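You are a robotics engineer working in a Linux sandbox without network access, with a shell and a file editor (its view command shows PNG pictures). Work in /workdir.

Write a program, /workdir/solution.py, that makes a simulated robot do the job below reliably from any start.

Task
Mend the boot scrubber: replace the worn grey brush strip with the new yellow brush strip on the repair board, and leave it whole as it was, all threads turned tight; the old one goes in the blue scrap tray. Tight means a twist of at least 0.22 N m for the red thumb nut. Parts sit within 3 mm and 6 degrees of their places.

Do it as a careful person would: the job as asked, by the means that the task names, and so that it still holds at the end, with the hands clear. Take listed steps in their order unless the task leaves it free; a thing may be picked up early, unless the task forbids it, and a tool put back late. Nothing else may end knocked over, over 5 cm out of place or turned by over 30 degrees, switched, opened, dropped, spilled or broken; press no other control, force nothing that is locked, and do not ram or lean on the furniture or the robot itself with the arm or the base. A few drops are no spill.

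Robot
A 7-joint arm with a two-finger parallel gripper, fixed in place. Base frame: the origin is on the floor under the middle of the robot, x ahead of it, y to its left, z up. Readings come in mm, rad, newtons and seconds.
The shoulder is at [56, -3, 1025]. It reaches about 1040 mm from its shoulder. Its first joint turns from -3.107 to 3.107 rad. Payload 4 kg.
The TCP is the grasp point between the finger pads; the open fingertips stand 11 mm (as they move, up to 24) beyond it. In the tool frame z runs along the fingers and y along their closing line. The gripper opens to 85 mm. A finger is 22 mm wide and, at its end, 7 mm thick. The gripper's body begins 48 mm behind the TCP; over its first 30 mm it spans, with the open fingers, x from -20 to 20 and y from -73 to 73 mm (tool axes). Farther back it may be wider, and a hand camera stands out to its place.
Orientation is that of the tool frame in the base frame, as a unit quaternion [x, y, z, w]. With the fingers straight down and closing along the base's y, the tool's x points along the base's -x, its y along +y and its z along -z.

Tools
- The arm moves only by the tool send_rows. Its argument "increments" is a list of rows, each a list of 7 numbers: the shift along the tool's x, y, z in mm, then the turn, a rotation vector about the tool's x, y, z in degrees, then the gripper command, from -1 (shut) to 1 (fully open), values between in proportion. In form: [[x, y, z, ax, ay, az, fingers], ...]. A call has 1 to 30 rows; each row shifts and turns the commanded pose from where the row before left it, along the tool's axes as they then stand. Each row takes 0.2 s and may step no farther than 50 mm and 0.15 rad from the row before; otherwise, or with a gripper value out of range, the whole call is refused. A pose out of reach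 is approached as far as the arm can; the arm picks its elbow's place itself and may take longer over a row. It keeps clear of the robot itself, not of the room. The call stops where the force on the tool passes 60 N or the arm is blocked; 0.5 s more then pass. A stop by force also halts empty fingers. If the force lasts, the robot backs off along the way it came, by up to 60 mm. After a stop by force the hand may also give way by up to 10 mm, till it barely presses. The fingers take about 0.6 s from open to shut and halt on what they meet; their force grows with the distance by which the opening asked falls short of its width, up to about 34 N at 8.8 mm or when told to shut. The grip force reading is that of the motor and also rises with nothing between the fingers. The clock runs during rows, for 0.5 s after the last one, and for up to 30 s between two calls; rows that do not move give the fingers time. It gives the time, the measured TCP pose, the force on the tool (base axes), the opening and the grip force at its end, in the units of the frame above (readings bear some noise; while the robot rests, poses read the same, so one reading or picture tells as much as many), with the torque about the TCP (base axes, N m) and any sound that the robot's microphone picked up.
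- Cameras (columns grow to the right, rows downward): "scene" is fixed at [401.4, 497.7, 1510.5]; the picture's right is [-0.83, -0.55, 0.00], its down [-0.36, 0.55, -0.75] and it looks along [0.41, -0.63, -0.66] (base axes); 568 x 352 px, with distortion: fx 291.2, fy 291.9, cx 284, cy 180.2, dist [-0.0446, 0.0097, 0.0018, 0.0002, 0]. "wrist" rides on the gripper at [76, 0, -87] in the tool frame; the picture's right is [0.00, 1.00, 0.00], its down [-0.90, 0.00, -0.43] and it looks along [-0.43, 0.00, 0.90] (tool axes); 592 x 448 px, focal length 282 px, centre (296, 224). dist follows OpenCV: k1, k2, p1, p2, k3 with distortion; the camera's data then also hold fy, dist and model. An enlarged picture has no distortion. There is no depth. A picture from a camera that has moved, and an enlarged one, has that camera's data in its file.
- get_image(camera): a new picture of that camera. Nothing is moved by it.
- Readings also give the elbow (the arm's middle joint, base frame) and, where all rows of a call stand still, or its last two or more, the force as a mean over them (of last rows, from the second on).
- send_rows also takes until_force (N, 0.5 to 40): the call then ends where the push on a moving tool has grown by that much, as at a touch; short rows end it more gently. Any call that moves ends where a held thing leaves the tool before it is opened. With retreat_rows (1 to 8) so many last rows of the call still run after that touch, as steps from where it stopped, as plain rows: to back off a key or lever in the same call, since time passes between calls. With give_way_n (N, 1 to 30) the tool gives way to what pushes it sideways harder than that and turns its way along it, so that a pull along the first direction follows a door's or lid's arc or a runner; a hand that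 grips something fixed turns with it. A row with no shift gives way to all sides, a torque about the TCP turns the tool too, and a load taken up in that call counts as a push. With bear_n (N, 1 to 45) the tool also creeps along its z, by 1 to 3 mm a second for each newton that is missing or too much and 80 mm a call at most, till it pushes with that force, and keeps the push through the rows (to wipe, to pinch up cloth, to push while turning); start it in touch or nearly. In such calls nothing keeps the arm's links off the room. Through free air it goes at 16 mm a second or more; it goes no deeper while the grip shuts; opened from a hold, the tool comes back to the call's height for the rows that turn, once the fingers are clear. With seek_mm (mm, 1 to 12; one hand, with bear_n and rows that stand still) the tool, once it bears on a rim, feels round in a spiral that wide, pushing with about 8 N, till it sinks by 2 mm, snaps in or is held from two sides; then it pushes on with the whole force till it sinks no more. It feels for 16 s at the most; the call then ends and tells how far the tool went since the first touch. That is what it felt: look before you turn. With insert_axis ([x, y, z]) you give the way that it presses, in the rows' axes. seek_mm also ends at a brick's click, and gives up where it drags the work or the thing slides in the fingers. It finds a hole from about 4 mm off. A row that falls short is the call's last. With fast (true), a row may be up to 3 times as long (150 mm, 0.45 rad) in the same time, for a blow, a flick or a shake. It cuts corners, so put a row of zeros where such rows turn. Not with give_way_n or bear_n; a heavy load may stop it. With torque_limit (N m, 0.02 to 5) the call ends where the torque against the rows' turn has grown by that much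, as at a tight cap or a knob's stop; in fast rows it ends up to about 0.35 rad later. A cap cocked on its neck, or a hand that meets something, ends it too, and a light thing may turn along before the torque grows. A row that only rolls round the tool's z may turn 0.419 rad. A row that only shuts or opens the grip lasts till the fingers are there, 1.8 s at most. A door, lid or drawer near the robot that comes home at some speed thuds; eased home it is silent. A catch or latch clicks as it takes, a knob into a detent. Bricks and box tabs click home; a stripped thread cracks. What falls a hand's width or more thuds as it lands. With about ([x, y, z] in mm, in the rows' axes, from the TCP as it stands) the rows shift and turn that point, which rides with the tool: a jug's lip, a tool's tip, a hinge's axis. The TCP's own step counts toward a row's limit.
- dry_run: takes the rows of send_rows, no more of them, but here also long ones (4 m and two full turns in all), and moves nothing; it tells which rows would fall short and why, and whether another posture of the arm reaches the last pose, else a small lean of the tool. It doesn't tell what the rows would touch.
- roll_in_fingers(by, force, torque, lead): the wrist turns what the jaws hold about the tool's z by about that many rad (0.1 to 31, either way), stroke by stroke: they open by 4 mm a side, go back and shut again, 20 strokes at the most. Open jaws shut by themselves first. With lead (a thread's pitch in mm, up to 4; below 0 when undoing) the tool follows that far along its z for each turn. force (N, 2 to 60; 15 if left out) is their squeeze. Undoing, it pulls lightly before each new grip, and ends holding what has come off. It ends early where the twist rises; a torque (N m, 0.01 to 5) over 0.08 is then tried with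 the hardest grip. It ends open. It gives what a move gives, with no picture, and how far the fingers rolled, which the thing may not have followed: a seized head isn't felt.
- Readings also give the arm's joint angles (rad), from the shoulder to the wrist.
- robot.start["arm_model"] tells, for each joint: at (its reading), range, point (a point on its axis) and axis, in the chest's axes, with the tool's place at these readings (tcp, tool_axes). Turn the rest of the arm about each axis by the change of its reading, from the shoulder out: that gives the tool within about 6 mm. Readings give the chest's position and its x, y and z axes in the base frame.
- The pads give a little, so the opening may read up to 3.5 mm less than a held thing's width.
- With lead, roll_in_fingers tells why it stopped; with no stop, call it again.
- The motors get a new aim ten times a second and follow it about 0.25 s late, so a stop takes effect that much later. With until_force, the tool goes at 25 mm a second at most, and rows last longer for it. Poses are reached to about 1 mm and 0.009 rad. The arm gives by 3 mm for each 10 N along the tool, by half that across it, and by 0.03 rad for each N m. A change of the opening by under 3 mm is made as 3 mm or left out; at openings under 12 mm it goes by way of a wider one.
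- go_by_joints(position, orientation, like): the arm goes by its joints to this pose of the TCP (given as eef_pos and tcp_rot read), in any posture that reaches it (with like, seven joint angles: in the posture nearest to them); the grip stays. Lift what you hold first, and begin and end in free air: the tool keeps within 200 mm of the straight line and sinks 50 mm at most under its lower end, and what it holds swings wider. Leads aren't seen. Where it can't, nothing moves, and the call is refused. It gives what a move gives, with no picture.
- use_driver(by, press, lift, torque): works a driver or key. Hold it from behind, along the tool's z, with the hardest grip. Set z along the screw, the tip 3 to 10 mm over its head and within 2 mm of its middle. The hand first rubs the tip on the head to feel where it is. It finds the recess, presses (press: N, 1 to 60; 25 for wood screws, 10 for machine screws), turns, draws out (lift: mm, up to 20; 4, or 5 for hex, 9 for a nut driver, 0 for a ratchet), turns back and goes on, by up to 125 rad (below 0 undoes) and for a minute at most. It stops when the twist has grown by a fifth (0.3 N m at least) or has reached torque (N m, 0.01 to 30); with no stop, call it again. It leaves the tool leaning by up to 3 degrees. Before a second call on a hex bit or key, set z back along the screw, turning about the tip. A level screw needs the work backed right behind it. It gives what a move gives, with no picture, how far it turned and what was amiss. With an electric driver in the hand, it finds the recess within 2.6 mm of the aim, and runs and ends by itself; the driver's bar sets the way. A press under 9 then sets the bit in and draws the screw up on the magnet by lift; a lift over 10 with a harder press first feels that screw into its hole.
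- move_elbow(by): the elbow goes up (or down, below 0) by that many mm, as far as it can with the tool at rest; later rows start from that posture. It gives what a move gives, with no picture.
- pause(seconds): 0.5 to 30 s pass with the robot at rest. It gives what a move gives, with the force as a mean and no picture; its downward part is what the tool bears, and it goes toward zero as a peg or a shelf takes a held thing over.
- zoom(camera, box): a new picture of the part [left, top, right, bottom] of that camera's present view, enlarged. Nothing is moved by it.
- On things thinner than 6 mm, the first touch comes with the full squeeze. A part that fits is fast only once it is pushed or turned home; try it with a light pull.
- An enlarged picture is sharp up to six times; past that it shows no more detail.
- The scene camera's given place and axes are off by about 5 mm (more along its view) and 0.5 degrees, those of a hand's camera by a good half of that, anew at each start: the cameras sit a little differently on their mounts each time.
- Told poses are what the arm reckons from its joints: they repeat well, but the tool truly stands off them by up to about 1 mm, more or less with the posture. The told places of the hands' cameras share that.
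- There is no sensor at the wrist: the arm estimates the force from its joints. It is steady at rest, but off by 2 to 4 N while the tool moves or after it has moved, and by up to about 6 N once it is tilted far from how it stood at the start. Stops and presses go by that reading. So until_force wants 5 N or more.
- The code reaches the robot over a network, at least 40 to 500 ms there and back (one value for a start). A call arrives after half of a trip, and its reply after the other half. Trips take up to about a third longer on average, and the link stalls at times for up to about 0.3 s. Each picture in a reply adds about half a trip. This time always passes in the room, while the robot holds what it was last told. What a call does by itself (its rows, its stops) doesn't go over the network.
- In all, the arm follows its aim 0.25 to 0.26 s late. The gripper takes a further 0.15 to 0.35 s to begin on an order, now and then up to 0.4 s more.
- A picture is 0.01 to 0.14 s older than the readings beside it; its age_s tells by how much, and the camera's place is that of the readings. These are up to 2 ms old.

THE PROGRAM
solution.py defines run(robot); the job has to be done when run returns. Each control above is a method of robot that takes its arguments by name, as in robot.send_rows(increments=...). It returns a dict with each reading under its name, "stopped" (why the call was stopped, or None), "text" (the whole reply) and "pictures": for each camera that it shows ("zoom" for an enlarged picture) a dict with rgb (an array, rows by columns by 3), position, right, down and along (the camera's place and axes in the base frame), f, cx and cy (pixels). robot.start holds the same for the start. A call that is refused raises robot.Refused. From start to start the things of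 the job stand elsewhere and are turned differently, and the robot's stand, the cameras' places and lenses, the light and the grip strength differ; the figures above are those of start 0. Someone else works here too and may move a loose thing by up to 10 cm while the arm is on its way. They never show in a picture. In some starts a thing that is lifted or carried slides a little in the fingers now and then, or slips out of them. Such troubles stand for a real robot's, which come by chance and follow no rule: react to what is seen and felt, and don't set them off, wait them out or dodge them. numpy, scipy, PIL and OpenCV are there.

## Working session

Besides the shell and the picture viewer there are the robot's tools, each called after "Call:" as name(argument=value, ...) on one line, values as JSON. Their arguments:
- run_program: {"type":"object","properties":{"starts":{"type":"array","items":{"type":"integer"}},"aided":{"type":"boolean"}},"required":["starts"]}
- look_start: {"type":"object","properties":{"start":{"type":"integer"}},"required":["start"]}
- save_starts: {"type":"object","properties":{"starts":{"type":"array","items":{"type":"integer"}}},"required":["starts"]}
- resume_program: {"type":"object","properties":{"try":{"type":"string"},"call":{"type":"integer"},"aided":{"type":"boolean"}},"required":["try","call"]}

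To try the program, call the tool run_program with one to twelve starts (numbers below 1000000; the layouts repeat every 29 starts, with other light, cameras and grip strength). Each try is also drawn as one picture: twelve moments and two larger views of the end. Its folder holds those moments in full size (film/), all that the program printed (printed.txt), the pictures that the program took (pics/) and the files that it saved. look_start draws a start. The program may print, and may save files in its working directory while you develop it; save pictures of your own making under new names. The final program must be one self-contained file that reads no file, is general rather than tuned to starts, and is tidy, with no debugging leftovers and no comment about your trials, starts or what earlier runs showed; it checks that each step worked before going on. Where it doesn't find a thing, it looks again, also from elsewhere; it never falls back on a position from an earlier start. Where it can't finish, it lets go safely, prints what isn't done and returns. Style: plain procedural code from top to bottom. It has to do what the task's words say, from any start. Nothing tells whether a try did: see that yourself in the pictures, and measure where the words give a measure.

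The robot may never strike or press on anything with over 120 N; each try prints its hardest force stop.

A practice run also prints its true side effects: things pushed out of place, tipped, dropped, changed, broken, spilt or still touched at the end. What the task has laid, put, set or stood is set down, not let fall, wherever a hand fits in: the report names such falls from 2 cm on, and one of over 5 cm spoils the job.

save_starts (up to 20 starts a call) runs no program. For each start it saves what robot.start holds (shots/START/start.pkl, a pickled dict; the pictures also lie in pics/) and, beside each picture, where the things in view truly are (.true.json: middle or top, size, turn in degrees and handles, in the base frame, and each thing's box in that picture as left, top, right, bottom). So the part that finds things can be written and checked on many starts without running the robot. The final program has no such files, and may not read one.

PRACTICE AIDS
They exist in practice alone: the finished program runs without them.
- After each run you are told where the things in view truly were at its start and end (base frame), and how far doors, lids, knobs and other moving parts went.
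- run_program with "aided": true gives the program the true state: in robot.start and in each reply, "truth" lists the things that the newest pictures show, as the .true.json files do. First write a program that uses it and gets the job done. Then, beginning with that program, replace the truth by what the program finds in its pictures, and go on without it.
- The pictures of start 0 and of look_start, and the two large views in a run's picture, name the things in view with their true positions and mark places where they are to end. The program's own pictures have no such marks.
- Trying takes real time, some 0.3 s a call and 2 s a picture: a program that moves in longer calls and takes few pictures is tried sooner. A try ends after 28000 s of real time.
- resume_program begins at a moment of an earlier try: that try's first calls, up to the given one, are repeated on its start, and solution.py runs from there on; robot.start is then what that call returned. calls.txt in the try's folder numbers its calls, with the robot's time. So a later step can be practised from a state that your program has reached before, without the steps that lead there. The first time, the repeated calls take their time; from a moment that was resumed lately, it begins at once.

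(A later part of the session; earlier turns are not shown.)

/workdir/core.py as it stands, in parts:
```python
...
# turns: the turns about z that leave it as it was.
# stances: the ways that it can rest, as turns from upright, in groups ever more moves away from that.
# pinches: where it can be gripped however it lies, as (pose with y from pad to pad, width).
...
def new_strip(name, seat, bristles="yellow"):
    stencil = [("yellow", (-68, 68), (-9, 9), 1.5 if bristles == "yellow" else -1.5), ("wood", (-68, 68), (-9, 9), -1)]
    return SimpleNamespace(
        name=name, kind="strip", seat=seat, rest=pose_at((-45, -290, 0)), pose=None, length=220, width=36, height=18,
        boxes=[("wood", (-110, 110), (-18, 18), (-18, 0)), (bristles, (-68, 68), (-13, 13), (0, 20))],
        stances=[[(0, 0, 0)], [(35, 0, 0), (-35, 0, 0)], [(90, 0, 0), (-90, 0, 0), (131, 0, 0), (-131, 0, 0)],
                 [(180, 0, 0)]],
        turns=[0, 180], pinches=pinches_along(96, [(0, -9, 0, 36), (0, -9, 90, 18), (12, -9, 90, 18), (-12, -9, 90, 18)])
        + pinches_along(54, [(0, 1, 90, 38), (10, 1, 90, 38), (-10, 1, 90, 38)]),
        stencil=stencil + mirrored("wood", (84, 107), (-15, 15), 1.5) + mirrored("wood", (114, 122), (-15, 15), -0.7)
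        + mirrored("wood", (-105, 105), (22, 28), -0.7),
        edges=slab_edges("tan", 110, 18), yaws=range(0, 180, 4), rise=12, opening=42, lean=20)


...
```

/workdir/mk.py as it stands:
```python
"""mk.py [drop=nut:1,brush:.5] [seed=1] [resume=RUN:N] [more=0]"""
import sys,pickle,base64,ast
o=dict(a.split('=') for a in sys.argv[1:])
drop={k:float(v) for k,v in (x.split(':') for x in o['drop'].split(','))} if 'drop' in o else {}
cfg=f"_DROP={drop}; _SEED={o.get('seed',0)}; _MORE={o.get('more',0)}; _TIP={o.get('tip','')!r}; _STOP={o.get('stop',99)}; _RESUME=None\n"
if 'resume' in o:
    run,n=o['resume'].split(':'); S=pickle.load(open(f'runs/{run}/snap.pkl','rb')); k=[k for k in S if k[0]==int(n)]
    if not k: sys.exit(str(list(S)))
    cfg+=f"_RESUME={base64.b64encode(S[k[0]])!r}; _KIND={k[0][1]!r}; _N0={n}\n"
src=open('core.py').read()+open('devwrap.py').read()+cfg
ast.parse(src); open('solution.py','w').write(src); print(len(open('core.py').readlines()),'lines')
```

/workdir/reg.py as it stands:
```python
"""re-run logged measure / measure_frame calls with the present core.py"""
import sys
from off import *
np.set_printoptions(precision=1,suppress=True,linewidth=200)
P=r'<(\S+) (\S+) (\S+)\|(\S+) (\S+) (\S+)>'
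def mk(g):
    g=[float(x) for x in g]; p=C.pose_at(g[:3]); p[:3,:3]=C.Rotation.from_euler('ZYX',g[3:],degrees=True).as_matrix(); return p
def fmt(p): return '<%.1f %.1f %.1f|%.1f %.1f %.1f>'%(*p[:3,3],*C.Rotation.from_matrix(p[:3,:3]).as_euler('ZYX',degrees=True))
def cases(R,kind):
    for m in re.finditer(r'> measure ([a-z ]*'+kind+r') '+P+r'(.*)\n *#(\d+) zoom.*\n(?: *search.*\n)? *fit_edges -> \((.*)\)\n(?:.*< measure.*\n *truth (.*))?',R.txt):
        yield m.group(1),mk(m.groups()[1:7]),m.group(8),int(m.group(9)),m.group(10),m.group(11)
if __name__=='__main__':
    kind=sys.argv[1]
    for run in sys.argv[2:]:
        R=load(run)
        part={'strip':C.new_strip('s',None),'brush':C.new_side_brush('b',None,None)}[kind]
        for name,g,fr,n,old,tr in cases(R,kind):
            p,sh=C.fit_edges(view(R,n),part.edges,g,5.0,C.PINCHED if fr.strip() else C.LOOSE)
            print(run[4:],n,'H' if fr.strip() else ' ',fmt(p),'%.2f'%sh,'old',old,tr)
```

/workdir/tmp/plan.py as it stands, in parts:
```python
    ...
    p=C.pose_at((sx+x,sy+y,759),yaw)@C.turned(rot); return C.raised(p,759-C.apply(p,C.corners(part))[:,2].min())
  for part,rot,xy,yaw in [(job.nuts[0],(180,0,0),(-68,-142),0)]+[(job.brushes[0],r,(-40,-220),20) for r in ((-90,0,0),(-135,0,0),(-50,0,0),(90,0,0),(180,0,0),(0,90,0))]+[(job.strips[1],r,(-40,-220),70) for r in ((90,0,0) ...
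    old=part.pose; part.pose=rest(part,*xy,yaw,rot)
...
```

```bash
cd /workdir && cat ed.py && python3 - <<'E'
s=open('core.py').read()
old="""        stances=[[(0, 0, 0)], [(35, 0, 0), (-35, 0, 0)], [(90, 0, 0), (-90, 0, 0), (131, 0, 0), (-131, 0, 0)],
                 [(180, 0, 0)]],
"""
new="""        stances=[[(turn, 0, 0) for turn in group] for group in ((0, 35, -35), (90, -90, 131, -131), (180,))],
"""
assert old in s
s=s.replace(old,new)
s=s.replace("# stances: the ways that it can rest, as turns from upright, in groups ever more moves away from that.","# stances: turns from upright in which it can be let go; in the first group it ends upright, and each\n#     further group is one more move away from that.")
open('core.py','w').write(s)
s=open('tmp/plan.py').read()
s=s.replace("[(job.nuts[0],(180,0,0),(-68,-142),0)]+[(job.brushes[0],r,(-40,-220),20) for r in ((-90,0,0),(-135,0,0),(-50,0,0),(90,0,0),(180,0,0),(0,90,0))]+","")
s=s.replace("for r in ((90,0,0),(131,0,0),(180,0,0))","for r in ((90,0,0),(-90,0,0),(131,0,0),(180,0,0))")
open('tmp/plan.py','w').write(s)
E
(time timeout 300 python3 -u tmp/plan.py) 2>&1 | head -50
```

```text
s=open('/workdir/core.py').read()
def rep(a,b):
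    global s
    assert s.count(a)==1,(a,s.count(a)); s=s.replace(a,b)
def between(a,b,new):
    global s
    assert s.count(a)==1,(a,s.count(a))
    i=s.index(a); j=s.index(b,i); s=s[:i]+new+s[j:]
def save(): open('/workdir/core.py','w').write(s)
strip (90, 0, 0) w 38 at [ -4. -28.   1.] lean 0 -> 55 <500.0 -230.0 784.1|-90.0 0.0 -35.0> -3.1 2.6s
strip (-90, 0, 0) w 38 at [ -4. -28.   1.] lean 0 -> 55 <500.0 -230.0 784.1|-90.0 0.0 -35.0> -3.1 2.3s
strip (131, 0, 0) w 36 at [ -4.   0. -28.] lean 49 -> 49 <500.0 -230.0 781.9|90.0 0.0 131.0> -2.1 8.3s
strip (131, 0, 0) w 38 at [  4. -28.   1.] lean 41 -> 55 <500.0 -230.0 784.1|-90.0 0.0 -35.0> -2.4 2.2s
strip (180, 0, 0) w 36 at [  4.   0. -28.] lean 0 -> 49 <500.0 -230.0 781.9|90.0 0.0 131.0> -3.1 6.3s
strip (180, 0, 0) w 38 at [  4. -28.   1.] lean 41 -> 55 <500.0 -230.0 784.1|-90.0 0.0 -35.0> -2.4 2.4s
strip (90, 0, 0) NONE 30.737677097320557
strip (-90, 0, 0) NONE 28.62308430671692
strip (131, 0, 0) w 36 at [ -4.   0. -28.] lean 49 -> 0 <670.0 -380.0 779.0|0.0 0.0 180.0> -3.1 100.1s
strip (131, 0, 0) w 36 at [  0.   0. -22.] lean 0 -> 0 <670.0 -380.0 779.0|0.0 0.0 180.0> -8.5 105.0s

real	5m0.009s
user	4m52.451s
sys	0m6.637s
```

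```bash
cd /workdir && python3 mk.py && cat rv.sh tv.sh
```

```text
1456 lines
#!/bin/bash
# rv.sh run : the recovery story of a run
grep -h "DROP\|LOCATED\|< plan_turn\|> stand_up\|fit_to_rays ->\|> handle" runs/$1/trace.txt | sed -E 's/^ +//; s/ thumb| side//; s/fit_to_rays -> \(.*,([-0-9.]+)\)/g\1/; s/< plan_turn //; s/LOCATED [a-z ]*</L </' | awk '/^g/{printf " %s",$0; next}{printf "\n%s",$0}' | grep -v "^> stand_up.*[a-z]$" | sed 's/^> stand_up [a-z ]* g/g/' | cut -c1-220 | tail -n +${2:-1} | head -${3:-40}; echo
#!/bin/bash
# tv.sh run pattern nth lines
f=runs/$1/trace.txt
a=$(grep -n "$2" $f | sed -n "${3:-1}p" | cut -d: -f1)
tail -n +$a $f | grep -v "choose_g\|> measure [a-z]* \|> lower\|> settle\|< measure\|< spot" | sed -E 's/ n[0-9]+ \[[^]]*\]//; s/ T \[[^]]*\]//; s/ j7 \S+//; s/stopped in row ([0-9]+): the (\w+).*/STOP\1 \2/; s/zoom \[0, 0, 592, 448\]/pic/; s/fit_edges ->/fit/' | tr -s ' ' | awk '/^ (fit|search|truth|< lower)/{printf "%s",$0; next}{printf "\n%s",$0}' | cut -c1-230 | head -${4:-60}; echo
```

Call:
run_program(starts=[101,105,23,17], aided=true)

```text
start 101: the program ran to its end; ended at 880 s after 520 calls; force stops 0; side effects: none; picture: runs/032_start101/film.png
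truly, at the start (base frame, mm): yellow brush strip middle [569.0, -190.0, 786.0], turned -90.0 degrees; yellow brush strip middle [625.0, -15.0, 778.0], turned 0.0 degrees; yellow brush strip middle [677.0, -190.0, 786.0], turned -90.0 degrees; yellow brush strip middle [731.0, -190.0, 786.0], turned -90.0 degrees; black side brush middle [650.0, -106.0, 821.0], turned -90.0 degrees; black side brush middle [650.0, -275.0, 821.0], turned 90.0 degrees; red thumb nut middle [650.0, -95.0, 865.0], turned -90.0 degrees; red thumb nut middle [650.0, -285.0, 865.0], turned -90.0 degrees; worn grey brush strip middle [623.0, -190.0, 785.0], turned -90.0 degrees; scrap tray top [625.0, 88.0, 763.0], turned -90.0 degrees; repair board middle [625.0, -190.0, 754.0], turned -90.0 degrees; boot scrubber frame middle [650.0, -190.0, 813.0], turned -90.0 degrees
truly, at the end (base frame, mm): yellow brush strip middle [570.0, -190.0, 786.0], turned -90.0 degrees; yellow brush strip middle [624.0, -190.0, 786.0], turned -90.0 degrees; yellow brush strip middle [678.0, -190.0, 786.0], turned -90.0 degrees; yellow brush strip middle [732.0, -190.0, 786.0], turned -90.0 degrees; black side brush middle [651.0, -105.0, 821.0], turned -90.0 degrees; black side brush middle [651.0, -275.0, 821.0], turned 90.0 degrees; red thumb nut middle [651.0, -95.0, 865.0], turned -115.0 degrees; red thumb nut middle [651.0, -285.0, 865.0], turned 109.0 degrees; worn grey brush strip middle [626.0, 88.0, 781.0], turned 0.0 degrees; scrap tray top [626.0, 88.0, 763.0], turned -90.0 degrees; boot scrubber frame middle [651.0, -190.0, 813.0], turned -90.0 degrees; repair board middle [626.0, -190.0, 754.0], turned -90.0 degrees; blue scrap tray middle [626.0, 88.0, 774.0], turned -90.0 degrees
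Trying again: the right side brush slipped out of the fingers.
The scrubber is mended.
calls 520 time 880.3

start 105: the program ran to its end; ended at 917 s after 483 calls; force stops 0; side effects: none; picture: runs/032_start105/film.png
truly, at the start (base frame, mm): yellow brush strip middle [669.0, -40.0, 786.0], turned -90.0 degrees; yellow brush strip middle [661.0, 140.0, 778.0], turned 0.0 degrees; yellow brush strip middle [777.0, -40.0, 786.0], turned -90.0 degrees; yellow brush strip middle [831.0, -40.0, 786.0], turned -90.0 degrees; black side brush middle [750.0, 44.0, 821.0], turned -90.0 degrees; black side brush middle [750.0, -125.0, 821.0], turned 90.0 degrees; red thumb nut middle [750.0, 55.0, 865.0], turned -90.0 degrees; red thumb nut middle [750.0, -135.0, 865.0], turned -90.0 degrees; worn grey brush strip middle [723.0, -40.0, 785.0], turned -90.0 degrees; scrap tray top [725.0, 238.0, 763.0], turned -90.0 degrees; repair board middle [725.0, -40.0, 754.0], turned -90.0 degrees
truly, at the end (base frame, mm): yellow brush strip middle [668.0, -40.0, 786.0], turned -90.0 degrees; yellow brush strip middle [722.0, -41.0, 786.0], turned -90.0 degrees; yellow brush strip middle [776.0, -40.0, 786.0], turned -90.0 degrees; yellow brush strip middle [830.0, -40.0, 786.0], turned -90.0 degrees; black side brush middle [749.0, 44.0, 821.0], turned -90.0 degrees; black side brush middle [749.0, -125.0, 821.0], turned 90.0 degrees; red thumb nut middle [749.0, 55.0, 865.0], turned 136.0 degrees; red thumb nut middle [749.0, -135.0, 865.0], turned -113.0 degrees; worn grey brush strip middle [724.0, 237.0, 781.0], turned 0.0 degrees; scrap tray top [724.0, 238.0, 763.0], turned -90.0 degrees; boot scrubber frame middle [749.0, -40.0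, 813.0], turned -90.0 degrees; repair board middle [724.0, -40.0, 754.0], turned -90.0 degrees; blue scrap tray middle [724.0, 238.0, 774.0], turned -90.0 degrees
The scrubber is mended.
calls 483 time 916.6

start 23: the program ran to its end; ended at 864 s after 480 calls; force stops 0; side effects: none; picture: runs/032_start23/film.png
truly, at the start (base frame, mm): yellow brush strip middle [519.0, -140.0, 786.0], turned -90.0 degrees; yellow brush strip middle [499.0, 55.0, 778.0], turned -5.0 degrees; yellow brush strip middle [627.0, -140.0, 786.0], turned -90.0 degrees; yellow brush strip middle [681.0, -140.0, 786.0], turned -90.0 degrees; black side brush middle [600.0, -56.0, 821.0], turned -90.0 degrees; black side brush middle [600.0, -225.0, 821.0], turned 90.0 degrees; red thumb nut middle [600.0, -45.0, 865.0], turned -90.0 degrees; red thumb nut middle [600.0, -235.0, 865.0], turned -90.0 degrees; worn grey brush strip middle [573.0, -140.0, 785.0], turned -90.0 degrees; scrap tray top [575.0, 138.0, 763.0], turned -90.0 degrees; blue scrap tray middle [575.0, 138.0, 774.0], turned -90.0 degrees; yellow duster middle [498.0, 329.0, 767.0], its own corners [[406.0, 363.0, 751.0], [408.0, 280.0, 759.0], [590.0, 327.0, 751.0], [509.0, 434.0, 751.0]], 28% lying open
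truly, at the end (base frame, mm): yellow brush strip middle [519.0, -140.0, 786.0], turned -90.0 degrees; yellow brush strip middle [573.0, -140.0, 786.0], turned -90.0 degrees; yellow brush strip middle [627.0, -140.0, 786.0], turned -90.0 degrees; yellow brush strip middle [681.0, -140.0, 786.0], turned -90.0 degrees; black side brush middle [600.0, -56.0, 821.0], turned -90.0 degrees; black side brush middle [600.0, -225.0, 821.0], turned 90.0 degrees; red thumb nut middle [600.0, -45.0, 865.0], turned -110.0 degrees; red thumb nut middle [600.0, -235.0, 865.0], turned 106.0 degrees; worn grey brush strip middle [576.0, 138.0, 781.0], turned 0.0 degrees; scrap tray top [575.0, 138.0, 763.0], turned -90.0 degrees; boot scrubber frame middle [600.0, -140.0, 813.0], turned -90.0 degrees; repair board middle [575.0, -140.0, 754.0], turned -90.0 degrees; blue scrap tray middle [575.0, 138.0, 774.0], turned -90.0 degrees
The scrubber is mended.
calls 480 time 863.8

start 17: the program ran to its end; ended at 1206 s after 524 calls; force stops 0; side effects: none; picture: runs/032_start17/film.png
truly, at the start (base frame, mm): yellow brush strip middle [669.0, -90.0, 786.0], turned -90.0 degrees; yellow brush strip middle [725.0, 85.0, 778.0], turned 0.0 degrees; yellow brush strip middle [777.0, -90.0, 786.0], turned -90.0 degrees; yellow brush strip middle [831.0, -90.0, 786.0], turned -90.0 degrees; black side brush middle [750.0, -5.0, 821.0], turned -90.0 degrees; black side brush middle [750.0, -175.0, 821.0], turned 90.0 degrees; red thumb nut middle [750.0, 5.0, 865.0], turned -90.0 degrees; red thumb nut middle [750.0, -185.0, 865.0], turned -90.0 degrees; worn grey brush strip middle [723.0, -90.0, 785.0], turned -90.0 degrees; scrap tray top [725.0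, 188.0, 763.0], turned -90.0 degrees
truly, at the end (base frame, mm): yellow brush strip middle [669.0, -90.0, 786.0], turned -90.0 degrees; yellow brush strip middle [724.0, -90.0, 786.0], turned -90.0 degrees; yellow brush strip middle [778.0, -90.0, 786.0], turned -90.0 degrees; yellow brush strip middle [832.0, -89.0, 786.0], turned -90.0 degrees; black side brush middle [750.0, -6.0, 821.0], turned -90.0 degrees; black side brush middle [751.0, -175.0, 821.0], turned 90.0 degrees; red thumb nut middle [750.0, 5.0, 865.0], turned -137.0 degrees; red thumb nut middle [750.0, -185.0, 865.0], turned -126.0 degrees; worn grey brush strip middle [728.0, 188.0, 781.0], turned 0.0 degrees; scrap tray top [725.0, 188.0, 763.0], turned -90.0 degrees; boot scrubber frame middle [750.0, -90.0, 813.0], turned -90.0 degrees; repair board middle [725.0, -90.0, 754.0], turned -90.0 degrees; blue scrap tray middle [725.0, 188.0, 774.0], turned -90.0 degrees
Trying again: the new strip slipped out of the fingers.
The scrubber is mended.
calls 524 time 1205.9
```

Call:
run_program(starts=[112,113,114,115,116,117,118,119,120,121,122,123], aided=true)

```text
start 112: the program ran to its end; ended at 868 s after 480 calls; force stops 0; side effects: none; picture: runs/033_start112/film.png
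truly, at the start (base frame, mm): yellow brush strip middle [569.0, -90.0, 786.0], turned -90.0 degrees; yellow brush strip middle [573.0, 110.0, 778.0], turned -1.0 degrees; yellow brush strip middle [677.0, -90.0, 786.0], turned -90.0 degrees; yellow brush strip middle [731.0, -90.0, 786.0], turned -90.0 degrees; black side brush middle [650.0, -6.0, 821.0], turned -90.0 degrees; black side brush middle [650.0, -175.0, 821.0], turned 90.0 degrees; red thumb nut middle [650.0, 5.0, 865.0], turned -90.0 degrees; red thumb nut middle [650.0, -185.0, 865.0], turned -90.0 degrees; worn grey brush strip middle [623.0, -90.0, 785.0], turned -90.0 degrees; scrap tray top [625.0, 188.0, 763.0], turned -90.0 degrees; yellow duster middle [548.0, 379.0, 767.0], its own corners [[456.0, 413.0, 751.0], [459.0, 330.0, 759.0], [640.0, 377.0, 751.0], [559.0, 484.0, 751.0]], 28% lying open; blue scrap tray middle [625.0, 188.0, 774.0], turned -90.0 degrees
truly, at the end (base frame, mm): yellow brush strip middle [569.0, -90.0, 786.0], turned -90.0 degrees; yellow brush strip middle [624.0, -91.0, 786.0], turned -90.0 degrees; yellow brush strip middle [677.0, -90.0, 786.0], turned -90.0 degrees; yellow brush strip middle [731.0, -90.0, 786.0], turned -90.0 degrees; black side brush middle [650.0, -6.0, 821.0], turned -90.0 degrees; black side brush middle [651.0, -175.0, 821.0], turned 90.0 degrees; red thumb nut middle [650.0, 5.0, 865.0], turned -108.0 degrees; red thumb nut middle [650.0, -185.0, 865.0], turned 118.0 degrees; worn grey brush strip middle [624.0, 188.0, 781.0], turned 0.0 degrees; scrap tray top [625.0, 188.0, 763.0], turned -90.0 degrees; boot scrubber frame middle [650.0, -90.0, 813.0], turned -90.0 degrees; repair board middle [625.0, -90.0, 754.0], turned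 -90.0 degrees; blue scrap tray middle [625.0, 188.0, 774.0], turned -90.0 degrees
The scrubber is mended.
calls 480 time 867.7

start 113: the program ran to its end; ended at 888 s after 518 calls; force stops 0; side effects: none; picture: runs/033_start113/film.png
truly, at the start (base frame, mm): yellow brush strip middle [569.0, -40.0, 786.0], turned -90.0 degrees; yellow brush strip middle [592.0, 140.0, 778.0], turned 0.0 degrees; yellow brush strip middle [677.0, -40.0, 786.0], turned -90.0 degrees; yellow brush strip middle [731.0, -40.0, 786.0], turned -90.0 degrees; black side brush middle [650.0, 45.0, 821.0], turned -90.0 degrees; black side brush middle [650.0, -125.0, 821.0], turned 90.0 degrees; red thumb nut middle [650.0, 55.0, 865.0], turned -90.0 degrees; red thumb nut middle [650.0, -135.0, 865.0], turned -90.0 degrees; worn grey brush strip middle [623.0, -40.0, 785.0], turned -90.0 degrees; scrap tray top [625.0, 238.0, 763.0], turned -90.0 degrees; yellow duster middle [548.0, 429.0, 767.0], its own corners [[456.0, 463.0, 751.0], [458.0, 380.0, 759.0], [640.0, 427.0, 751.0], [559.0, 535.0, 751.0]], 28% lying open
truly, at the end (base frame, mm): yellow brush strip middle [570.0, -41.0, 786.0], turned -90.0 degrees; yellow brush strip middle [624.0, -42.0, 786.0], turned -90.0 degrees; yellow brush strip middle [678.0, -41.0, 786.0], turned -90.0 degrees; yellow brush strip middle [732.0, -40.0, 786.0], turned -90.0 degrees; black side brush middle [651.0, 43.0, 821.0], turned -90.0 degrees; black side brush middle [652.0, -125.0, 821.0], turned 90.0 degrees; red thumb nut middle [651.0, 54.0, 865.0], turned 116.0 degrees; red thumb nut middle [651.0, -136.0, 865.0], turned -124.0 degrees; worn grey brush strip middle [626.0, 238.0, 781.0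], turned 0.0 degrees; scrap tray top [626.0, 238.0, 763.0], turned -90.0 degrees; boot scrubber frame middle [651.0, -41.0, 813.0], turned -90.0 degrees; repair board middle [626.0, -40.0, 754.0], turned -90.0 degrees; blue scrap tray middle [626.0, 238.0, 774.0], turned -90.0 degrees
Trying again: the worn strip slipped out of the fingers.
The scrubber is mended.
calls 518 time 887.6

start 114: the program ran to its end; ended at 1047 s after 505 calls; force stops 0; side effects: none; picture: runs/033_start114/film.png
truly, at the start (base frame, mm): yellow brush strip middle [619.0, -90.0, 786.0], turned -90.0 degrees; yellow brush strip middle [675.0, 85.0, 778.0], turned 0.0 degrees; yellow brush strip middle [727.0, -90.0, 786.0], turned -90.0 degrees; yellow brush strip middle [781.0, -90.0, 786.0], turned -90.0 degrees; black side brush middle [700.0, -6.0, 821.0], turned -90.0 degrees; black side brush middle [700.0, -175.0, 821.0], turned 90.0 degrees; red thumb nut middle [700.0, 5.0, 865.0], turned -90.0 degrees; red thumb nut middle [700.0, -185.0, 865.0], turned -90.0 degrees; worn grey brush strip middle [673.0, -90.0, 785.0], turned -90.0 degrees; scrap tray top [675.0, 188.0, 763.0], turned -90.0 degrees; beige rag middle [642.0, -569.0, 767.0], its own corners [[653.0, -575.0, 753.0], [725.0, -616.0, 753.0], [574.0, -672.0, 757.0], [570.0, -529.0, 753.0]], 38% lying open
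truly, at the end (base frame, mm): yellow brush strip middle [619.0, -90.0, 786.0], turned -90.0 degrees; yellow brush strip middle [674.0, -90.0, 786.0], turned -90.0 degrees; yellow brush strip middle [727.0, -90.0, 786.0], turned -90.0 degrees; yellow brush strip middle [781.0, -90.0, 786.0], turned -90.0 degrees; black side brush middle [701.0, -5.0, 821.0], turned -90.0 degrees; black side brush middle [701.0, -174.0, 821.0], turned 90.0 degrees; red thumb nut middle [700.0, 5.0, 865.0], turned -114.0 degrees; red thumb nut middle [700.0, -185.0, 865.0], turned -132.0 degrees; worn grey brush strip middle [676.0, 189.0, 781.0], turned 0.0 degrees; scrap tray top [675.0, 188.0, 763.0], turned -90.0 degrees; boot scrubber frame middle [700.0, -90.0, 813.0], turned -90.0 degrees; repair board middle [675.0, -90.0, 754.0], turned -90.0 degrees; blue scrap tray middle [675.0, 188.0, 774.0], turned -90.0 degrees
The scrubber is mended.
calls 505 time 1046.4

start 115: the program ran to its end; ended at 965 s after 515 calls; force stops 0; side effects: none; picture: runs/033_start115/film.png
truly, at the start (base frame, mm): yellow brush strip middle [619.0, -190.0, 786.0], turned -90.0 degrees; yellow brush strip middle [675.0, -15.0, 778.0], turned 0.0 degrees; yellow brush strip middle [727.0, -190.0, 786.0], turned -90.0 degrees; yellow brush strip middle [781.0, -190.0, 786.0], turned -90.0 degrees; black side brush middle [700.0, -106.0, 821.0], turned -90.0 degrees; black side brush middle [700.0, -275.0, 821.0], turned 90.0 degrees; red thumb nut middle [700.0, -95.0, 865.0], turned -90.0 degrees; red thumb nut middle [700.0, -285.0, 865.0], turned -90.0 degrees; worn grey brush strip middle [673.0, -190.0, 785.0], turned -90.0 degrees; scrap tray top [675.0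, 88.0, 763.0], turned -90.0 degrees; blue scrap tray middle [675.0, 88.0, 774.0], turned -90.0 degrees; yellow duster middle [598.0, 279.0, 767.0], its own corners [[506.0, 313.0, 751.0], [508.0, 230.0, 759.0], [690.0, 277.0, 751.0], [609.0, 384.0, 751.0]], 28% lying open
truly, at the end (base frame, mm): yellow brush strip middle [619.0, -190.0, 786.0], turned -90.0 degrees; yellow brush strip middle [673.0, -191.0, 786.0], turned -90.0 degrees; yellow brush strip middle [727.0, -190.0, 786.0], turned -90.0 degrees; yellow brush strip middle [781.0, -190.0, 786.0], turned -90.0 degrees; black side brush middle [700.0, -105.0, 821.0], turned -90.0 degrees; black side brush middle [701.0, -275.0, 821.0], turned 90.0 degrees; red thumb nut middle [700.0, -95.0, 865.0], turned -56.0 degrees; red thumb nut middle [700.0, -285.0, 865.0], turned 113.0 degrees; worn grey brush strip middle [675.0, 88.0, 781.0], turned 0.0 degrees; scrap tray top [675.0, 88.0, 763.0], turned -90.0 degrees; boot scrubber frame middle [700.0, -190.0, 813.0], turned -90.0 degrees; repair board middle [675.0, -190.0, 754.0], turned -90.0 degrees; blue scrap tray middle [675.0, 88.0, 774.0], turned -90.0 degrees
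The scrubber is mended.
calls 515 time 965.2

start 116: the program ran to its end; ended at 1005 s after 481 calls; force stops 0; side effects: none; picture: runs/033_start116/film.png
truly, at the start (base frame, mm): yellow brush strip middle [569.0, -190.0, 786.0], turned -90.0 degrees; yellow brush strip middle [625.0, -15.0, 778.0], turned 0.0 degrees; yellow brush strip middle [677.0, -190.0, 786.0], turned -90.0 degrees; yellow brush strip middle [731.0, -190.0, 786.0], turned -90.0 degrees; black side brush middle [650.0, -106.0, 821.0], turned -90.0 degrees; black side brush middle [650.0, -275.0, 821.0], turned 90.0 degrees; red thumb nut middle [650.0, -95.0, 865.0], turned -90.0 degrees; red thumb nut middle [650.0, -285.0, 865.0], turned -90.0 degrees; worn grey brush strip middle [623.0, -190.0, 785.0], turned -90.0 degrees; scrap tray top [625.0, 88.0, 763.0], turned -90.0 degrees
truly, at the end (base frame, mm): yellow brush strip middle [569.0, -190.0, 786.0], turned -90.0 degrees; yellow brush strip middle [624.0, -190.0, 786.0], turned -90.0 degrees; yellow brush strip middle [678.0, -190.0, 786.0], turned -90.0 degrees; yellow brush strip middle [731.0, -190.0, 786.0], turned -90.0 degrees; black side brush middle [651.0, -105.0, 821.0], turned -90.0 degrees; black side brush middle [651.0, -275.0, 821.0], turned 90.0 degrees; red thumb nut middle [650.0, -95.0, 865.0], turned 155.0 degrees; red thumb nut middle [650.0, -285.0, 865.0], turned 127.0 degrees; worn grey brush strip middle [627.0, 87.0, 781.0], turned 0.0 degrees; scrap tray top [625.0, 88.0, 763.0], turned -90.0 degrees; boot scrubber frame middle [650.0, -190.0, 813.0], turned -90.0 degrees; repair board middle [625.0, -190.0, 754.0], turned -90.0 degrees; blue scrap tray middle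 [625.0, 88.0, 774.0], turned -90.0 degrees
The scrubber is mended.
calls 481 time 1005.1

start 117: the program ran to its end; ended at 1242 s after 707 calls; force stops 0; side effects: none; picture: runs/033_start117/film.png
truly, at the start (base frame, mm): yellow brush strip middle [519.0, -40.0, 786.0], turned -90.0 degrees; yellow brush strip middle [584.0, 129.0, 778.0], turned -167.0 degrees; yellow brush strip middle [627.0, -40.0, 786.0], turned -90.0 degrees; yellow brush strip middle [681.0, -40.0, 786.0], turned -90.0 degrees; black side brush middle [600.0, 44.0, 821.0], turned -90.0 degrees; black side brush middle [600.0, -125.0, 821.0], turned 90.0 degrees; red thumb nut middle [600.0, 55.0, 865.0], turned -90.0 degrees; red thumb nut middle [600.0, -135.0, 865.0], turned -90.0 degrees; worn grey brush strip middle [573.0, -40.0, 785.0], turned -90.0 degrees; scrap tray top [575.0, 238.0, 763.0], turned -90.0 degrees; boot scrubber frame middle [600.0, -40.0, 813.0], turned -90.0 degrees; repair board middle [575.0, -40.0, 754.0], turned -90.0 degrees; blue scrap tray middle [575.0, 238.0, 774.0], turned -90.0 degrees
truly, at the end (base frame, mm): yellow brush strip middle [519.0, -40.0, 786.0], turned -90.0 degrees; yellow brush strip middle [574.0, -39.0, 786.0], turned 90.0 degrees; yellow brush strip middle [627.0, -40.0, 786.0], turned -90.0 degrees; yellow brush strip middle [681.0, -40.0, 786.0], turned -90.0 degrees; black side brush middle [600.0, 45.0, 821.0], turned -90.0 degrees; black side brush middle [600.0, -124.0, 821.0], turned 90.0 degrees; red thumb nut middle [600.0, 55.0, 865.0], turned 100.0 degrees; red thumb nut middle [600.0, -135.0, 865.0], turned -126.0 degrees; worn grey brush strip middle [575.0, 238.0, 781.0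], turned 0.0 degrees; scrap tray top [575.0, 238.0, 763.0], turned -90.0 degrees; boot scrubber frame middle [600.0, -40.0, 813.0], turned -90.0 degrees; repair board middle [575.0, -40.0, 754.0], turned -90.0 degrees; blue scrap tray middle [575.0, 238.0, 774.0], turned -90.0 degrees
Trying again: the left side brush slipped out of the fingers.
The scrubber is mended.
calls 707 time 1242.1

start 118: the program ran to its end; ended at 952 s after 490 calls; force stops 0; side effects: none; picture: runs/033_start118/film.png
truly, at the start (base frame, mm): yellow brush strip middle [619.0, -140.0, 786.0], turned -90.0 degrees; yellow brush strip middle [675.0, 35.0, 778.0], turned 0.0 degrees; yellow brush strip middle [727.0, -140.0, 786.0], turned -90.0 degrees; yellow brush strip middle [781.0, -140.0, 786.0], turned -90.0 degrees; black side brush middle [700.0, -56.0, 821.0], turned -90.0 degrees; black side brush middle [700.0, -225.0, 821.0], turned 90.0 degrees; red thumb nut middle [700.0, -45.0, 865.0], turned -90.0 degrees; red thumb nut middle [700.0, -235.0, 865.0], turned -90.0 degrees; worn grey brush strip middle [673.0, -140.0, 785.0], turned -90.0 degrees; scrap tray top [675.0, 138.0, 763.0], turned -90.0 degrees
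truly, at the end (base frame, mm): yellow brush strip middle [618.0, -141.0, 786.0], turned -90.0 degrees; yellow brush strip middle [672.0, -141.0, 786.0], turned -90.0 degrees; yellow brush strip middle [726.0, -141.0, 786.0], turned -90.0 degrees; yellow brush strip middle [780.0, -141.0, 786.0], turned -90.0 degrees; black side brush middle [700.0, -56.0, 821.0], turned -90.0 degrees; black side brush middle [700.0, -225.0, 821.0], turned 90.0 degrees; red thumb nut middle [699.0, -46.0, 865.0], turned -119.0 degrees; red thumb nut middle [699.0, -236.0, 865.0], turned 122.0 degrees; worn grey brush strip middle [674.0, 137.0, 781.0], turned 0.0 degrees; scrap tray top [675.0, 137.0, 763.0], turned -90.0 degrees; boot scrubber frame middle [699.0, -141.0, 813.0], turned -90.0 degrees; repair board middle [675.0, -141.0, 754.0], turned -90.0 degrees; blue scrap tray middle [675.0, 137.0, 774.0], turned -90.0 degrees
The scrubber is mended.
calls 490 time 951.9

start 119: the program ran to its end; ended at 903 s after 490 calls; force stops 0; side effects: none; picture: runs/033_start119/film.png
truly, at the start (base frame, mm): yellow brush strip middle [569.0, -40.0, 786.0], turned -90.0 degrees; yellow brush strip middle [604.0, 111.0, 778.0], turned -178.0 degrees; yellow brush strip middle [677.0, -40.0, 786.0], turned -90.0 degrees; yellow brush strip middle [731.0, -40.0, 786.0], turned -90.0 degrees; black side brush middle [650.0, 44.0, 821.0], turned -90.0 degrees; black side brush middle [650.0, -125.0, 821.0], turned 90.0 degrees; red thumb nut middle [650.0, 55.0, 865.0], turned -90.0 degrees; red thumb nut middle [650.0, -135.0, 865.0], turned -90.0 degrees; worn grey brush strip middle [623.0, -40.0, 785.0], turned -90.0 degrees; scrap tray top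 [625.0, 238.0, 763.0], turned -90.0 degrees
truly, at the end (base frame, mm): yellow brush strip middle [569.0, -40.0, 786.0], turned -90.0 degrees; yellow brush strip middle [623.0, -39.0, 786.0], turned 90.0 degrees; yellow brush strip middle [677.0, -40.0, 786.0], turned -90.0 degrees; yellow brush strip middle [731.0, -40.0, 786.0], turned -90.0 degrees; black side brush middle [650.0, 45.0, 821.0], turned -90.0 degrees; black side brush middle [650.0, -125.0, 821.0], turned 90.0 degrees; red thumb nut middle [650.0, 55.0, 865.0], turned 109.0 degrees; red thumb nut middle [650.0, -135.0, 865.0], turned -147.0 degrees; worn grey brush strip middle [626.0, 238.0, 781.0], turned 0.0 degrees; scrap tray top [625.0, 238.0, 763.0], turned -90.0 degrees; boot scrubber frame middle [650.0, -40.0, 813.0], turned -90.0 degrees; repair board middle [625.0, -40.0, 754.0], turned -90.0 degrees; blue scrap tray middle [625.0, 238.0, 774.0], turned -90.0 degrees
The scrubber is mended.
calls 490 time 902.6

start 120: the program ran to its end; ended at 1016 s after 482 calls; force stops 0; side effects: none; picture: runs/033_start120/film.png
truly, at the start (base frame, mm): yellow brush strip middle [619.0, -190.0, 786.0], turned -90.0 degrees; yellow brush strip middle [596.0, -2.0, 778.0], turned -6.0 degrees; yellow brush strip middle [727.0, -190.0, 786.0], turned -90.0 degrees; yellow brush strip middle [781.0, -190.0, 786.0], turned -90.0 degrees; black side brush middle [700.0, -105.0, 821.0], turned -90.0 degrees; black side brush middle [700.0, -275.0, 821.0], turned 90.0 degrees; red thumb nut middle [700.0, -95.0, 865.0], turned -90.0 degrees; red thumb nut middle [700.0, -285.0, 865.0], turned -90.0 degrees; worn grey brush strip middle [673.0, -190.0, 785.0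], turned -90.0 degrees; scrap tray top [675.0, 88.0, 763.0], turned -90.0 degrees; blue scrap tray middle [675.0, 88.0, 774.0], turned -90.0 degrees; yellow duster middle [598.0, 279.0, 767.0], its own corners [[506.0, 313.0, 751.0], [508.0, 230.0, 759.0], [690.0, 277.0, 751.0], [609.0, 385.0, 751.0]], 28% lying open
truly, at the end (base frame, mm): yellow brush strip middle [620.0, -190.0, 786.0], turned -90.0 degrees; yellow brush strip middle [674.0, -190.0, 786.0], turned -90.0 degrees; yellow brush strip middle [728.0, -190.0, 786.0], turned -90.0 degrees; yellow brush strip middle [782.0, -190.0, 786.0], turned -90.0 degrees; black side brush middle [700.0, -104.0, 821.0], turned -90.0 degrees; black side brush middle [701.0, -274.0, 821.0], turned 90.0 degrees; red thumb nut middle [701.0, -95.0, 865.0], turned -115.0 degrees; red thumb nut middle [700.0, -285.0, 865.0], turned 107.0 degrees; worn grey brush strip middle [675.0, 87.0, 781.0], turned 0.0 degrees; scrap tray top [675.0, 88.0, 763.0], turned -90.0 degrees; boot scrubber frame middle [700.0, -190.0, 813.0], turned -90.0 degrees; repair board middle [675.0, -190.0, 754.0], turned -90.0 degrees; blue scrap tray middle [675.0, 88.0, 774.0], turned -90.0 degrees
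The scrubber is mended.
calls 482 time 1015.5

start 121: the program ran to its end; ended at 946 s after 486 calls; force stops 0; side effects: none; picture: runs/033_start121/film.png
truly, at the start (base frame, mm): yellow brush strip middle [669.0, -40.0, 786.0], turned -90.0 degrees; yellow brush strip middle [725.0, 135.0, 778.0], turned 0.0 degrees; yellow brush strip middle [777.0, -40.0, 786.0], turned -90.0 degrees; yellow brush strip middle [831.0, -40.0, 786.0], turned -90.0 degrees; black side brush middle [750.0, 45.0, 821.0], turned -90.0 degrees; black side brush middle [750.0, -125.0, 821.0], turned 90.0 degrees; red thumb nut middle [750.0, 55.0, 865.0], turned -90.0 degrees; red thumb nut middle [750.0, -135.0, 865.0], turned -90.0 degrees; worn grey brush strip middle [723.0, -40.0, 785.0], turned -90.0 degrees; scrap tray top [725.0, 238.0, 763.0], turned -90.0 degrees
truly, at the end (base frame, mm): yellow brush strip middle [668.0, -40.0, 786.0], turned -90.0 degrees; yellow brush strip middle [723.0, -41.0, 786.0], turned -90.0 degrees; yellow brush strip middle [777.0, -40.0, 786.0], turned -90.0 degrees; yellow brush strip middle [830.0, -40.0, 786.0], turned -90.0 degrees; black side brush middle [750.0, 44.0, 821.0], turned -90.0 degrees; black side brush middle [750.0, -125.0, 821.0], turned 90.0 degrees; red thumb nut middle [749.0, 55.0, 865.0], turned 130.0 degrees; red thumb nut middle [749.0, -135.0, 865.0], turned -120.0 degrees; worn grey brush strip middle [726.0, 238.0, 781.0], turned 0.0 degrees; scrap tray top [725.0, 238.0, 763.0], turned -90.0 degrees; boot scrubber frame middle [749.0, -40.0, 813.0], turned -90.0 degrees; repair board middle [725.0, -40.0, 754.0], turned -90.0 degrees; blue scrap tray middle [725.0,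 238.0, 774.0], turned -90.0 degrees
The scrubber is mended.
calls 486 time 946.2

start 122: the program ran to its end; ended at 836 s after 489 calls; force stops 0; side effects: none; picture: runs/033_start122/film.png
truly, at the start (base frame, mm): yellow brush strip middle [519.0, -190.0, 786.0], turned -90.0 degrees; yellow brush strip middle [575.0, -15.0, 778.0], turned 0.0 degrees; yellow brush strip middle [627.0, -190.0, 786.0], turned -90.0 degrees; yellow brush strip middle [681.0, -190.0, 786.0], turned -90.0 degrees; black side brush middle [600.0, -106.0, 821.0], turned -90.0 degrees; black side brush middle [600.0, -275.0, 821.0], turned 90.0 degrees; red thumb nut middle [600.0, -95.0, 865.0], turned -90.0 degrees; red thumb nut middle [600.0, -285.0, 865.0], turned -90.0 degrees; worn grey brush strip middle [573.0, -190.0, 785.0], turned -90.0 degrees; scrap tray top [575.0, 88.0, 763.0], turned -90.0 degrees; yellow duster middle [498.0, 279.0, 767.0], its own corners [[406.0, 313.0, 751.0], [408.0, 230.0, 759.0], [590.0, 277.0, 751.0], [509.0, 384.0, 751.0]], 28% lying open; blue scrap tray middle [575.0, 88.0, 774.0], turned -90.0 degrees
truly, at the end (base frame, mm): yellow brush strip middle [518.0, -190.0, 786.0], turned -90.0 degrees; yellow brush strip middle [573.0, -191.0, 786.0], turned -90.0 degrees; yellow brush strip middle [626.0, -190.0, 786.0], turned -90.0 degrees; yellow brush strip middle [681.0, -190.0, 786.0], turned -90.0 degrees; black side brush middle [600.0, -105.0, 821.0], turned -90.0 degrees; black side brush middle [600.0, -275.0, 821.0], turned 90.0 degrees; red thumb nut middle [599.0, -95.0, 865.0], turned -115.0 degrees; red thumb nut middle [599.0, -285.0, 865.0], turned -109.0 degrees; worn grey brush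 strip middle [576.0, 88.0, 781.0], turned 0.0 degrees; scrap tray top [575.0, 88.0, 763.0], turned -90.0 degrees; boot scrubber frame middle [599.0, -190.0, 813.0], turned -90.0 degrees; repair board middle [575.0, -190.0, 754.0], turned -90.0 degrees; blue scrap tray middle [575.0, 88.0, 774.0], turned -90.0 degrees
The scrubber is mended.
calls 489 time 835.7

start 123: the program ran to its end; ended at 1023 s after 508 calls; force stops 0; side effects: none; picture: runs/033_start123/film.png
truly, at the start (base frame, mm): yellow brush strip middle [669.0, -90.0, 786.0], turned -90.0 degrees; yellow brush strip middle [637.0, 82.0, 778.0], turned -11.0 degrees; yellow brush strip middle [777.0, -90.0, 786.0], turned -90.0 degrees; yellow brush strip middle [831.0, -90.0, 786.0], turned -90.0 degrees; black side brush middle [750.0, -5.0, 821.0], turned -90.0 degrees; black side brush middle [750.0, -175.0, 821.0], turned 90.0 degrees; red thumb nut middle [750.0, 5.0, 865.0], turned -90.0 degrees; red thumb nut middle [750.0, -185.0, 865.0], turned -90.0 degrees; worn grey brush strip middle [723.0, -90.0, 785.0], turned -90.0 degrees; scrap tray top [725.0, 188.0, 763.0], turned -90.0 degrees; blue scrap tray middle [725.0, 188.0, 774.0], turned -90.0 degrees; yellow duster middle [648.0, 379.0, 767.0], its own corners [[556.0, 413.0, 751.0], [558.0, 330.0, 759.0], [740.0, 377.0, 751.0], [659.0, 485.0, 751.0]], 28% lying open
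truly, at the end (base frame, mm): yellow brush strip middle [669.0, -90.0, 786.0], turned -90.0 degrees; yellow brush strip middle [724.0, -91.0, 786.0], turned -90.0 degrees; yellow brush strip middle [777.0, -90.0, 786.0], turned -90.0 degrees; yellow brush strip middle [831.0, -90.0, 786.0], turned -90.0 degrees; black side brush middle [751.0, -5.0, 821.0], turned -90.0 degrees; black side brush middle [751.0, -174.0, 821.0], turned 90.0 degrees; red thumb nut middle [750.0, 5.0, 865.0], turned 123.0 degrees; red thumb nut middle [750.0, -185.0, 865.0], turned -126.0 degrees; worn grey brush strip middle [728.0, 189.0, 781.0], turned 0.0 degrees; scrap tray top [725.0, 188.0, 763.0], turned -90.0 degrees; boot scrubber frame middle [750.0, -90.0, 813.0], turned -90.0 degrees; repair board middle [725.0, -90.0, 754.0], turned -90.0 degrees; blue scrap tray middle [725.0, 188.0, 774.0], turned -90.0 degrees
The scrubber is mended.
calls 508 time 1022.5
```

```bash
cd /workdir && grep -h "torque\|twist" runs/033_start112/trace.txt | sed -E 's/^ +//' | cut -c1-230 | head; ./rv.sh 033_start117; ./rv.sh 033_start113; python3 mk.py drop=strip:1.0,brush:0.5 seed=3
```

```text
#394 t705 n11 [0.0, 0.0, 0.7, 0.0, 0.0, 240.0] <649.8 -184.8 883.0|76.2 -0.3 0.0> F [-0.6, -1.2, 1.3] T [-0.05, 0.0, -0.33] o 32.7 j7 1.34 stopped in row 3: the torque grew by the amount asked; the commanded p
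#400 t712 n9 [0.0, 0.0, 0.0, 0.0, 0.0, 60.0] <649.5 -184.9 884.5|10.2 0.1 0.1> F [0.1, -0.9, 0.3] T [0.13, 0.03, -0.22] o 33.3 j7 0.59 stopped in row 2: the torque grew by the amount asked; the commanded p
#467 t849 n11 [0.0, 0.0, 0.7, 0.0, 0.0, 240.0] <649.5 4.8 882.7|-118.7 0.1 0.2> F [0.6, -1.9, 0.6] T [0.11, 0.23, 0.13] o 33.9 j7 -1.56 stopped in row 11: the torque grew by the amount asked; the commanded 
#472 t856 n9 [0.0, 0.0, 0.0, 0.0, 0.0, 60.0] <649.5 5.0 883.0|11.9 -0.3 0.2> F [0.6, -0.5, 0.0] T [0.01, 0.04, -0.04] o 33.9 j7 -0.25 stopped in row 5: the torque grew by the amount asked; the commanded p

> handle right nut put_aside
> handle left nut put_aside
> handle right brush put_aside
> handle left brush put_aside
g0.86 g0.91
L <434.9 -105.8 832.7|-90.5 0.2 12.9> c [ 452.7 -105.8  799.8] tilt 13 z 758.7 836.4 | truth [447.0, -106.0, 795.0] 0 [759.0, 831.0] cpu 9
way w30 tool <433.1 -101.8 840.6|89.5 -0.2 -12.9> lean 13 -> <451.9 -89.9 831.7|-90.0 0.0 0.0> lean 0 cost -6.9 g0.94 g0.94
L <457.8 -83.1 771.0|89.9 -6.2 174.5> c [464.3 -87.1 807.6] tilt 172 z 758.7 854.5 | truth [461.0, -87.0, 803.0] 5 [759.0, 848.0] cpu 9
way w30 tool <451.1 -80.7 841.8|-95.9 -43.5 7.6> lean 44 -> <451.8 -174.9 859.7|-90.0 -90.0 0.0> lean 40 cost -7.1 g0.82 g0.85
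L <456.5 -242.9 859.2|-57.8 89.7 28.2> c [ 463.9 -206.2  859. ] tilt 90 z 758.7 959.2 | truth [463.0, -206.0, 859.0] 90 [759.0, 959.0] cpu 8
way w30 tool <456.8 -248.2 869.0|-85.8 39.7 0.2> lean 40 -> <451.9 -89.9 831.7|-90.0 0.0 0.0> lean 50 cost -5.4 g0.93 g0.95
L <450.8 -90.6 832.2|-90.1 -0.0 7.8> c [465.6 -90.7 797.9] tilt 8 z 758.7 834.3 | truth [462.0, -91.0, 795.0] 0 [759.0, 831.0] cpu 9
> handle worn strip put_in_tray
> handle new strip put_in_seat
> handle left brush put_in_seat
> handle right brush put_in_seat
> handle right nut screw_on
> handle left nut screw_on
g0.95 g0.92
L <463.3 85.1 775.9|-39.7 -0.4 -0.2> c [463.3  85.  767.4] tilt 0 z 758.7 776.0 | truth [462.0, 84.0, 767.0] 0 [759.0, 776.0] cpu 14


> handle right nut put_aside
> handle left nut put_aside
> handle right brush put_aside
> handle left brush put_aside
> handle worn strip put_in_tray
g0.79 g0.80
L <623.7 -40.1 786.9|-90.1 -0.5 2.7> c [623.7 -40.1 787.9] tilt 3 z 767.1 808.1 | truth [623.0, -40.0, 785.0] 0 [767.0, 804.0] cpu 9
> handle new strip put_in_seat
> handle left brush put_in_seat
> handle right brush put_in_seat
> handle right nut screw_on
> handle left nut screw_on

1456 lines
```

```bash
cd /workdir && grep -n "^4[67][0-9]" runs/033_start112/calls.txt | head -14; cat > solution.py <<'E'
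import numpy as np
from scipy.spatial.transform import Rotation
def run(robot):
    def show(r,tag):
        n=[t for t in r.get('truth',[]) if 'nut' in t['name']]
        n=min(n,key=lambda t:np.linalg.norm(np.array(t['centre'][:2])-r['eef_pos'][:2])) if n else {}
        print(tag,'tool %.1f'%Rotation.from_quat(r['tcp_rot']).as_euler('ZYX',degrees=True)[0],'T',r['ft_torque'],'nut',n.get('yaw'),r['stopped'])
    show(robot.start,'start')
    show(robot.send_rows(increments=[[0,0,0,0,0,0,0.1]]*3),'open')
    show(robot.send_rows(increments=[[0,0,0,0,0,1,0.1]]*3),'free roll')
    show(robot.send_rows(increments=[[0,0,0,0,0,1,0.1]]*3),'free roll')
    r=robot.send_rows(increments=[[0,0,0,0,0,0,-1]]*3); show(r,'shut'); b=r['ft_torque'][2]
    for i in range(25):
        r=robot.send_rows(increments=[[0,0,0,0,0,0.7,-1],[0,0,0,0,0,0,-1]]); show(r,'step')
        if abs(r['ft_torque'][2]-b)>0.6: break
    show(robot.send_rows(increments=[[0,0,0,0,0,0,0.1]]*3),'open')
E
```

```text
460:460 829.4 s send_rows
461:461 834.0 s send_rows
462:462 835.2 s send_rows
463:463 839.4 s send_rows
464:464 839.5 s zoom
465:465 840.7 s send_rows
466:466 842.2 s send_rows
467:467 848.6 s send_rows
468:468 849.9 s send_rows
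469:469 852.6 s send_rows
470:470 852.8 s zoom
471:471 854.6 s send_rows
472:472 856.2 s send_rows
473:473 857.5 s send_rows
```

Call:
resume_program(try="033_start112", call=472, aided=true)

```text
start 112: the program ran to its end; ended at 892 s after 30 calls; force stops 0; side effects: none; picture: runs/034_start112/film.png
truly, at the start (base frame, mm): yellow brush strip middle [569.0, -90.0, 786.0], turned -90.0 degrees; yellow brush strip middle [573.0, 110.0, 778.0], turned -1.0 degrees; yellow brush strip middle [677.0, -90.0, 786.0], turned -90.0 degrees; yellow brush strip middle [731.0, -90.0, 786.0], turned -90.0 degrees; black side brush middle [650.0, -6.0, 821.0], turned -90.0 degrees; black side brush middle [650.0, -175.0, 821.0], turned 90.0 degrees; red thumb nut middle [650.0, 5.0, 865.0], turned -90.0 degrees; red thumb nut middle [650.0, -185.0, 865.0], turned -90.0 degrees; worn grey brush strip middle [623.0, -90.0, 785.0], turned -90.0 degrees; scrap tray top [625.0, 188.0, 763.0], turned -90.0 degrees; yellow duster middle [548.0, 379.0, 767.0], its own corners [[456.0, 413.0, 751.0], [459.0, 330.0, 759.0], [640.0, 377.0, 751.0], [559.0, 484.0, 751.0]], 28% lying open; blue scrap tray middle [625.0, 188.0, 774.0], turned -90.0 degrees
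truly, at the end (base frame, mm): yellow brush strip middle [569.0, -90.0, 786.0], turned -90.0 degrees; yellow brush strip middle [624.0, -91.0, 786.0], turned -90.0 degrees; yellow brush strip middle [677.0, -90.0, 786.0], turned -90.0 degrees; yellow brush strip middle [731.0, -90.0, 786.0], turned -90.0 degrees; black side brush middle [650.0, -6.0, 821.0], turned -90.0 degrees; black side brush middle [651.0, -175.0, 821.0], turned 90.0 degrees; red thumb nut middle [650.0, 5.0, 865.0], turned -116.0 degrees; red thumb nut middle [650.0, -185.0, 865.0], turned 118.0 degrees; worn grey brush strip middle [624.0, 188.0, 781.0], turned 0.0 degrees; scrap tray top [625.0, 188.0, 763.0], turned -90.0 degrees; boot scrubber frame middle [650.0, -90.0, 813.0], turned -90.0 degrees; repair board middle [625.0, -90.0, 754.0], turned -90.0 degrees; blue scrap tray middle [625.0, 188.0, 774.0], turned -90.0 degrees; boot scrubber leaflet middle [971.0, -122.0, 883.0], turned -96.0 degrees; black polish lid middle [760.0, 310.0, 764.0], turned -80.0 degrees; yellow duster middle [548.0, 379.0, 767.0], its own corners [[456.0, 413.0, 751.0], [459.0, 330.0, 759.0], [640.0, 377.0, 751.0], [559.0, 484.0, 751.0]], 28% lying open
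start tool 11.9 T [0.01, 0.04, -0.04] nut -108.0 stopped in row 5: the torque grew by the amount asked; the commanded pose is now the measured one
open tool 11.9 T [0.15, 0.01, 0.08] nut -108.0 None
free roll tool 9.2 T [0.12, 0.06, 0.04] nut -108.0 None
free roll tool 6.1 T [0.23, 0.22, -0.02] nut -108.0 None
shut tool 6.1 T [0.15, 0.13, 0.03] nut -108.0 None
step tool 5.8 T [0.18, 0.26, 0.18] nut -108.0 None
step tool 5.0 T [0.15, 0.26, 0.17] nut -109.0 None
step tool 4.5 T [0.12, 0.06, 0.23] nut -110.0 None
step tool 3.7 T [0.1, 0.16, 0.19] nut -110.0 None
step tool 3.0 T [0.14, 0.15, 0.15] nut -110.0 None
step tool 2.3 T [0.05, 0.1, 0.18] nut -110.0 None
step tool 1.5 T [-0.01, 0.21, 0.09] nut -111.0 None
step tool 0.7 T [-0.04, 0.08, 0.17] nut -111.0 None
step tool 0.3 T [-0.09, 0.06, 0.2] nut -111.0 None
step tool -0.5 T [0.02, 0.04, 0.12] nut -111.0 None
step tool -1.3 T [0.12, -0.03, 0.12] nut -111.0 None
step tool -2.2 T [0.13, -0.1, 0.11] nut -111.0 None
step tool -2.5 T [0.0, -0.06, 0.3] nut -111.0 None
step tool -3.3 T [0.3, -0.14, 0.09] nut -112.0 None
step tool -4.2 T [-0.33, -0.04, 0.21] nut -112.0 None
step tool -4.6 T [-0.16, 0.0, 0.33] nut -112.0 None
step tool -5.4 T [-0.38, 0.01, 0.27] nut -113.0 None
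step tool -6.2 T [-0.28, -0.07, 0.3] nut -113.0 None
step tool -6.7 T [0.33, -0.03, 0.23] nut -113.0 None
step tool -7.5 T [0.07, 0.21, 0.2] nut -114.0 None
step tool -8.1 T [-0.01, 0.04, 0.43] nut -114.0 None
step tool -8.9 T [0.27, 0.32, 0.19] nut -115.0 None
step tool -9.8 T [0.41, 0.13, 0.3] nut -115.0 None
step tool -10.4 T [0.28, -0.05, 0.44] nut -116.0 None
step tool -11.1 T [0.69, -0.02, 0.26] nut -116.0 None
open tool -11.1 T [0.38, 0.04, 0.14] nut -116.0 None
```

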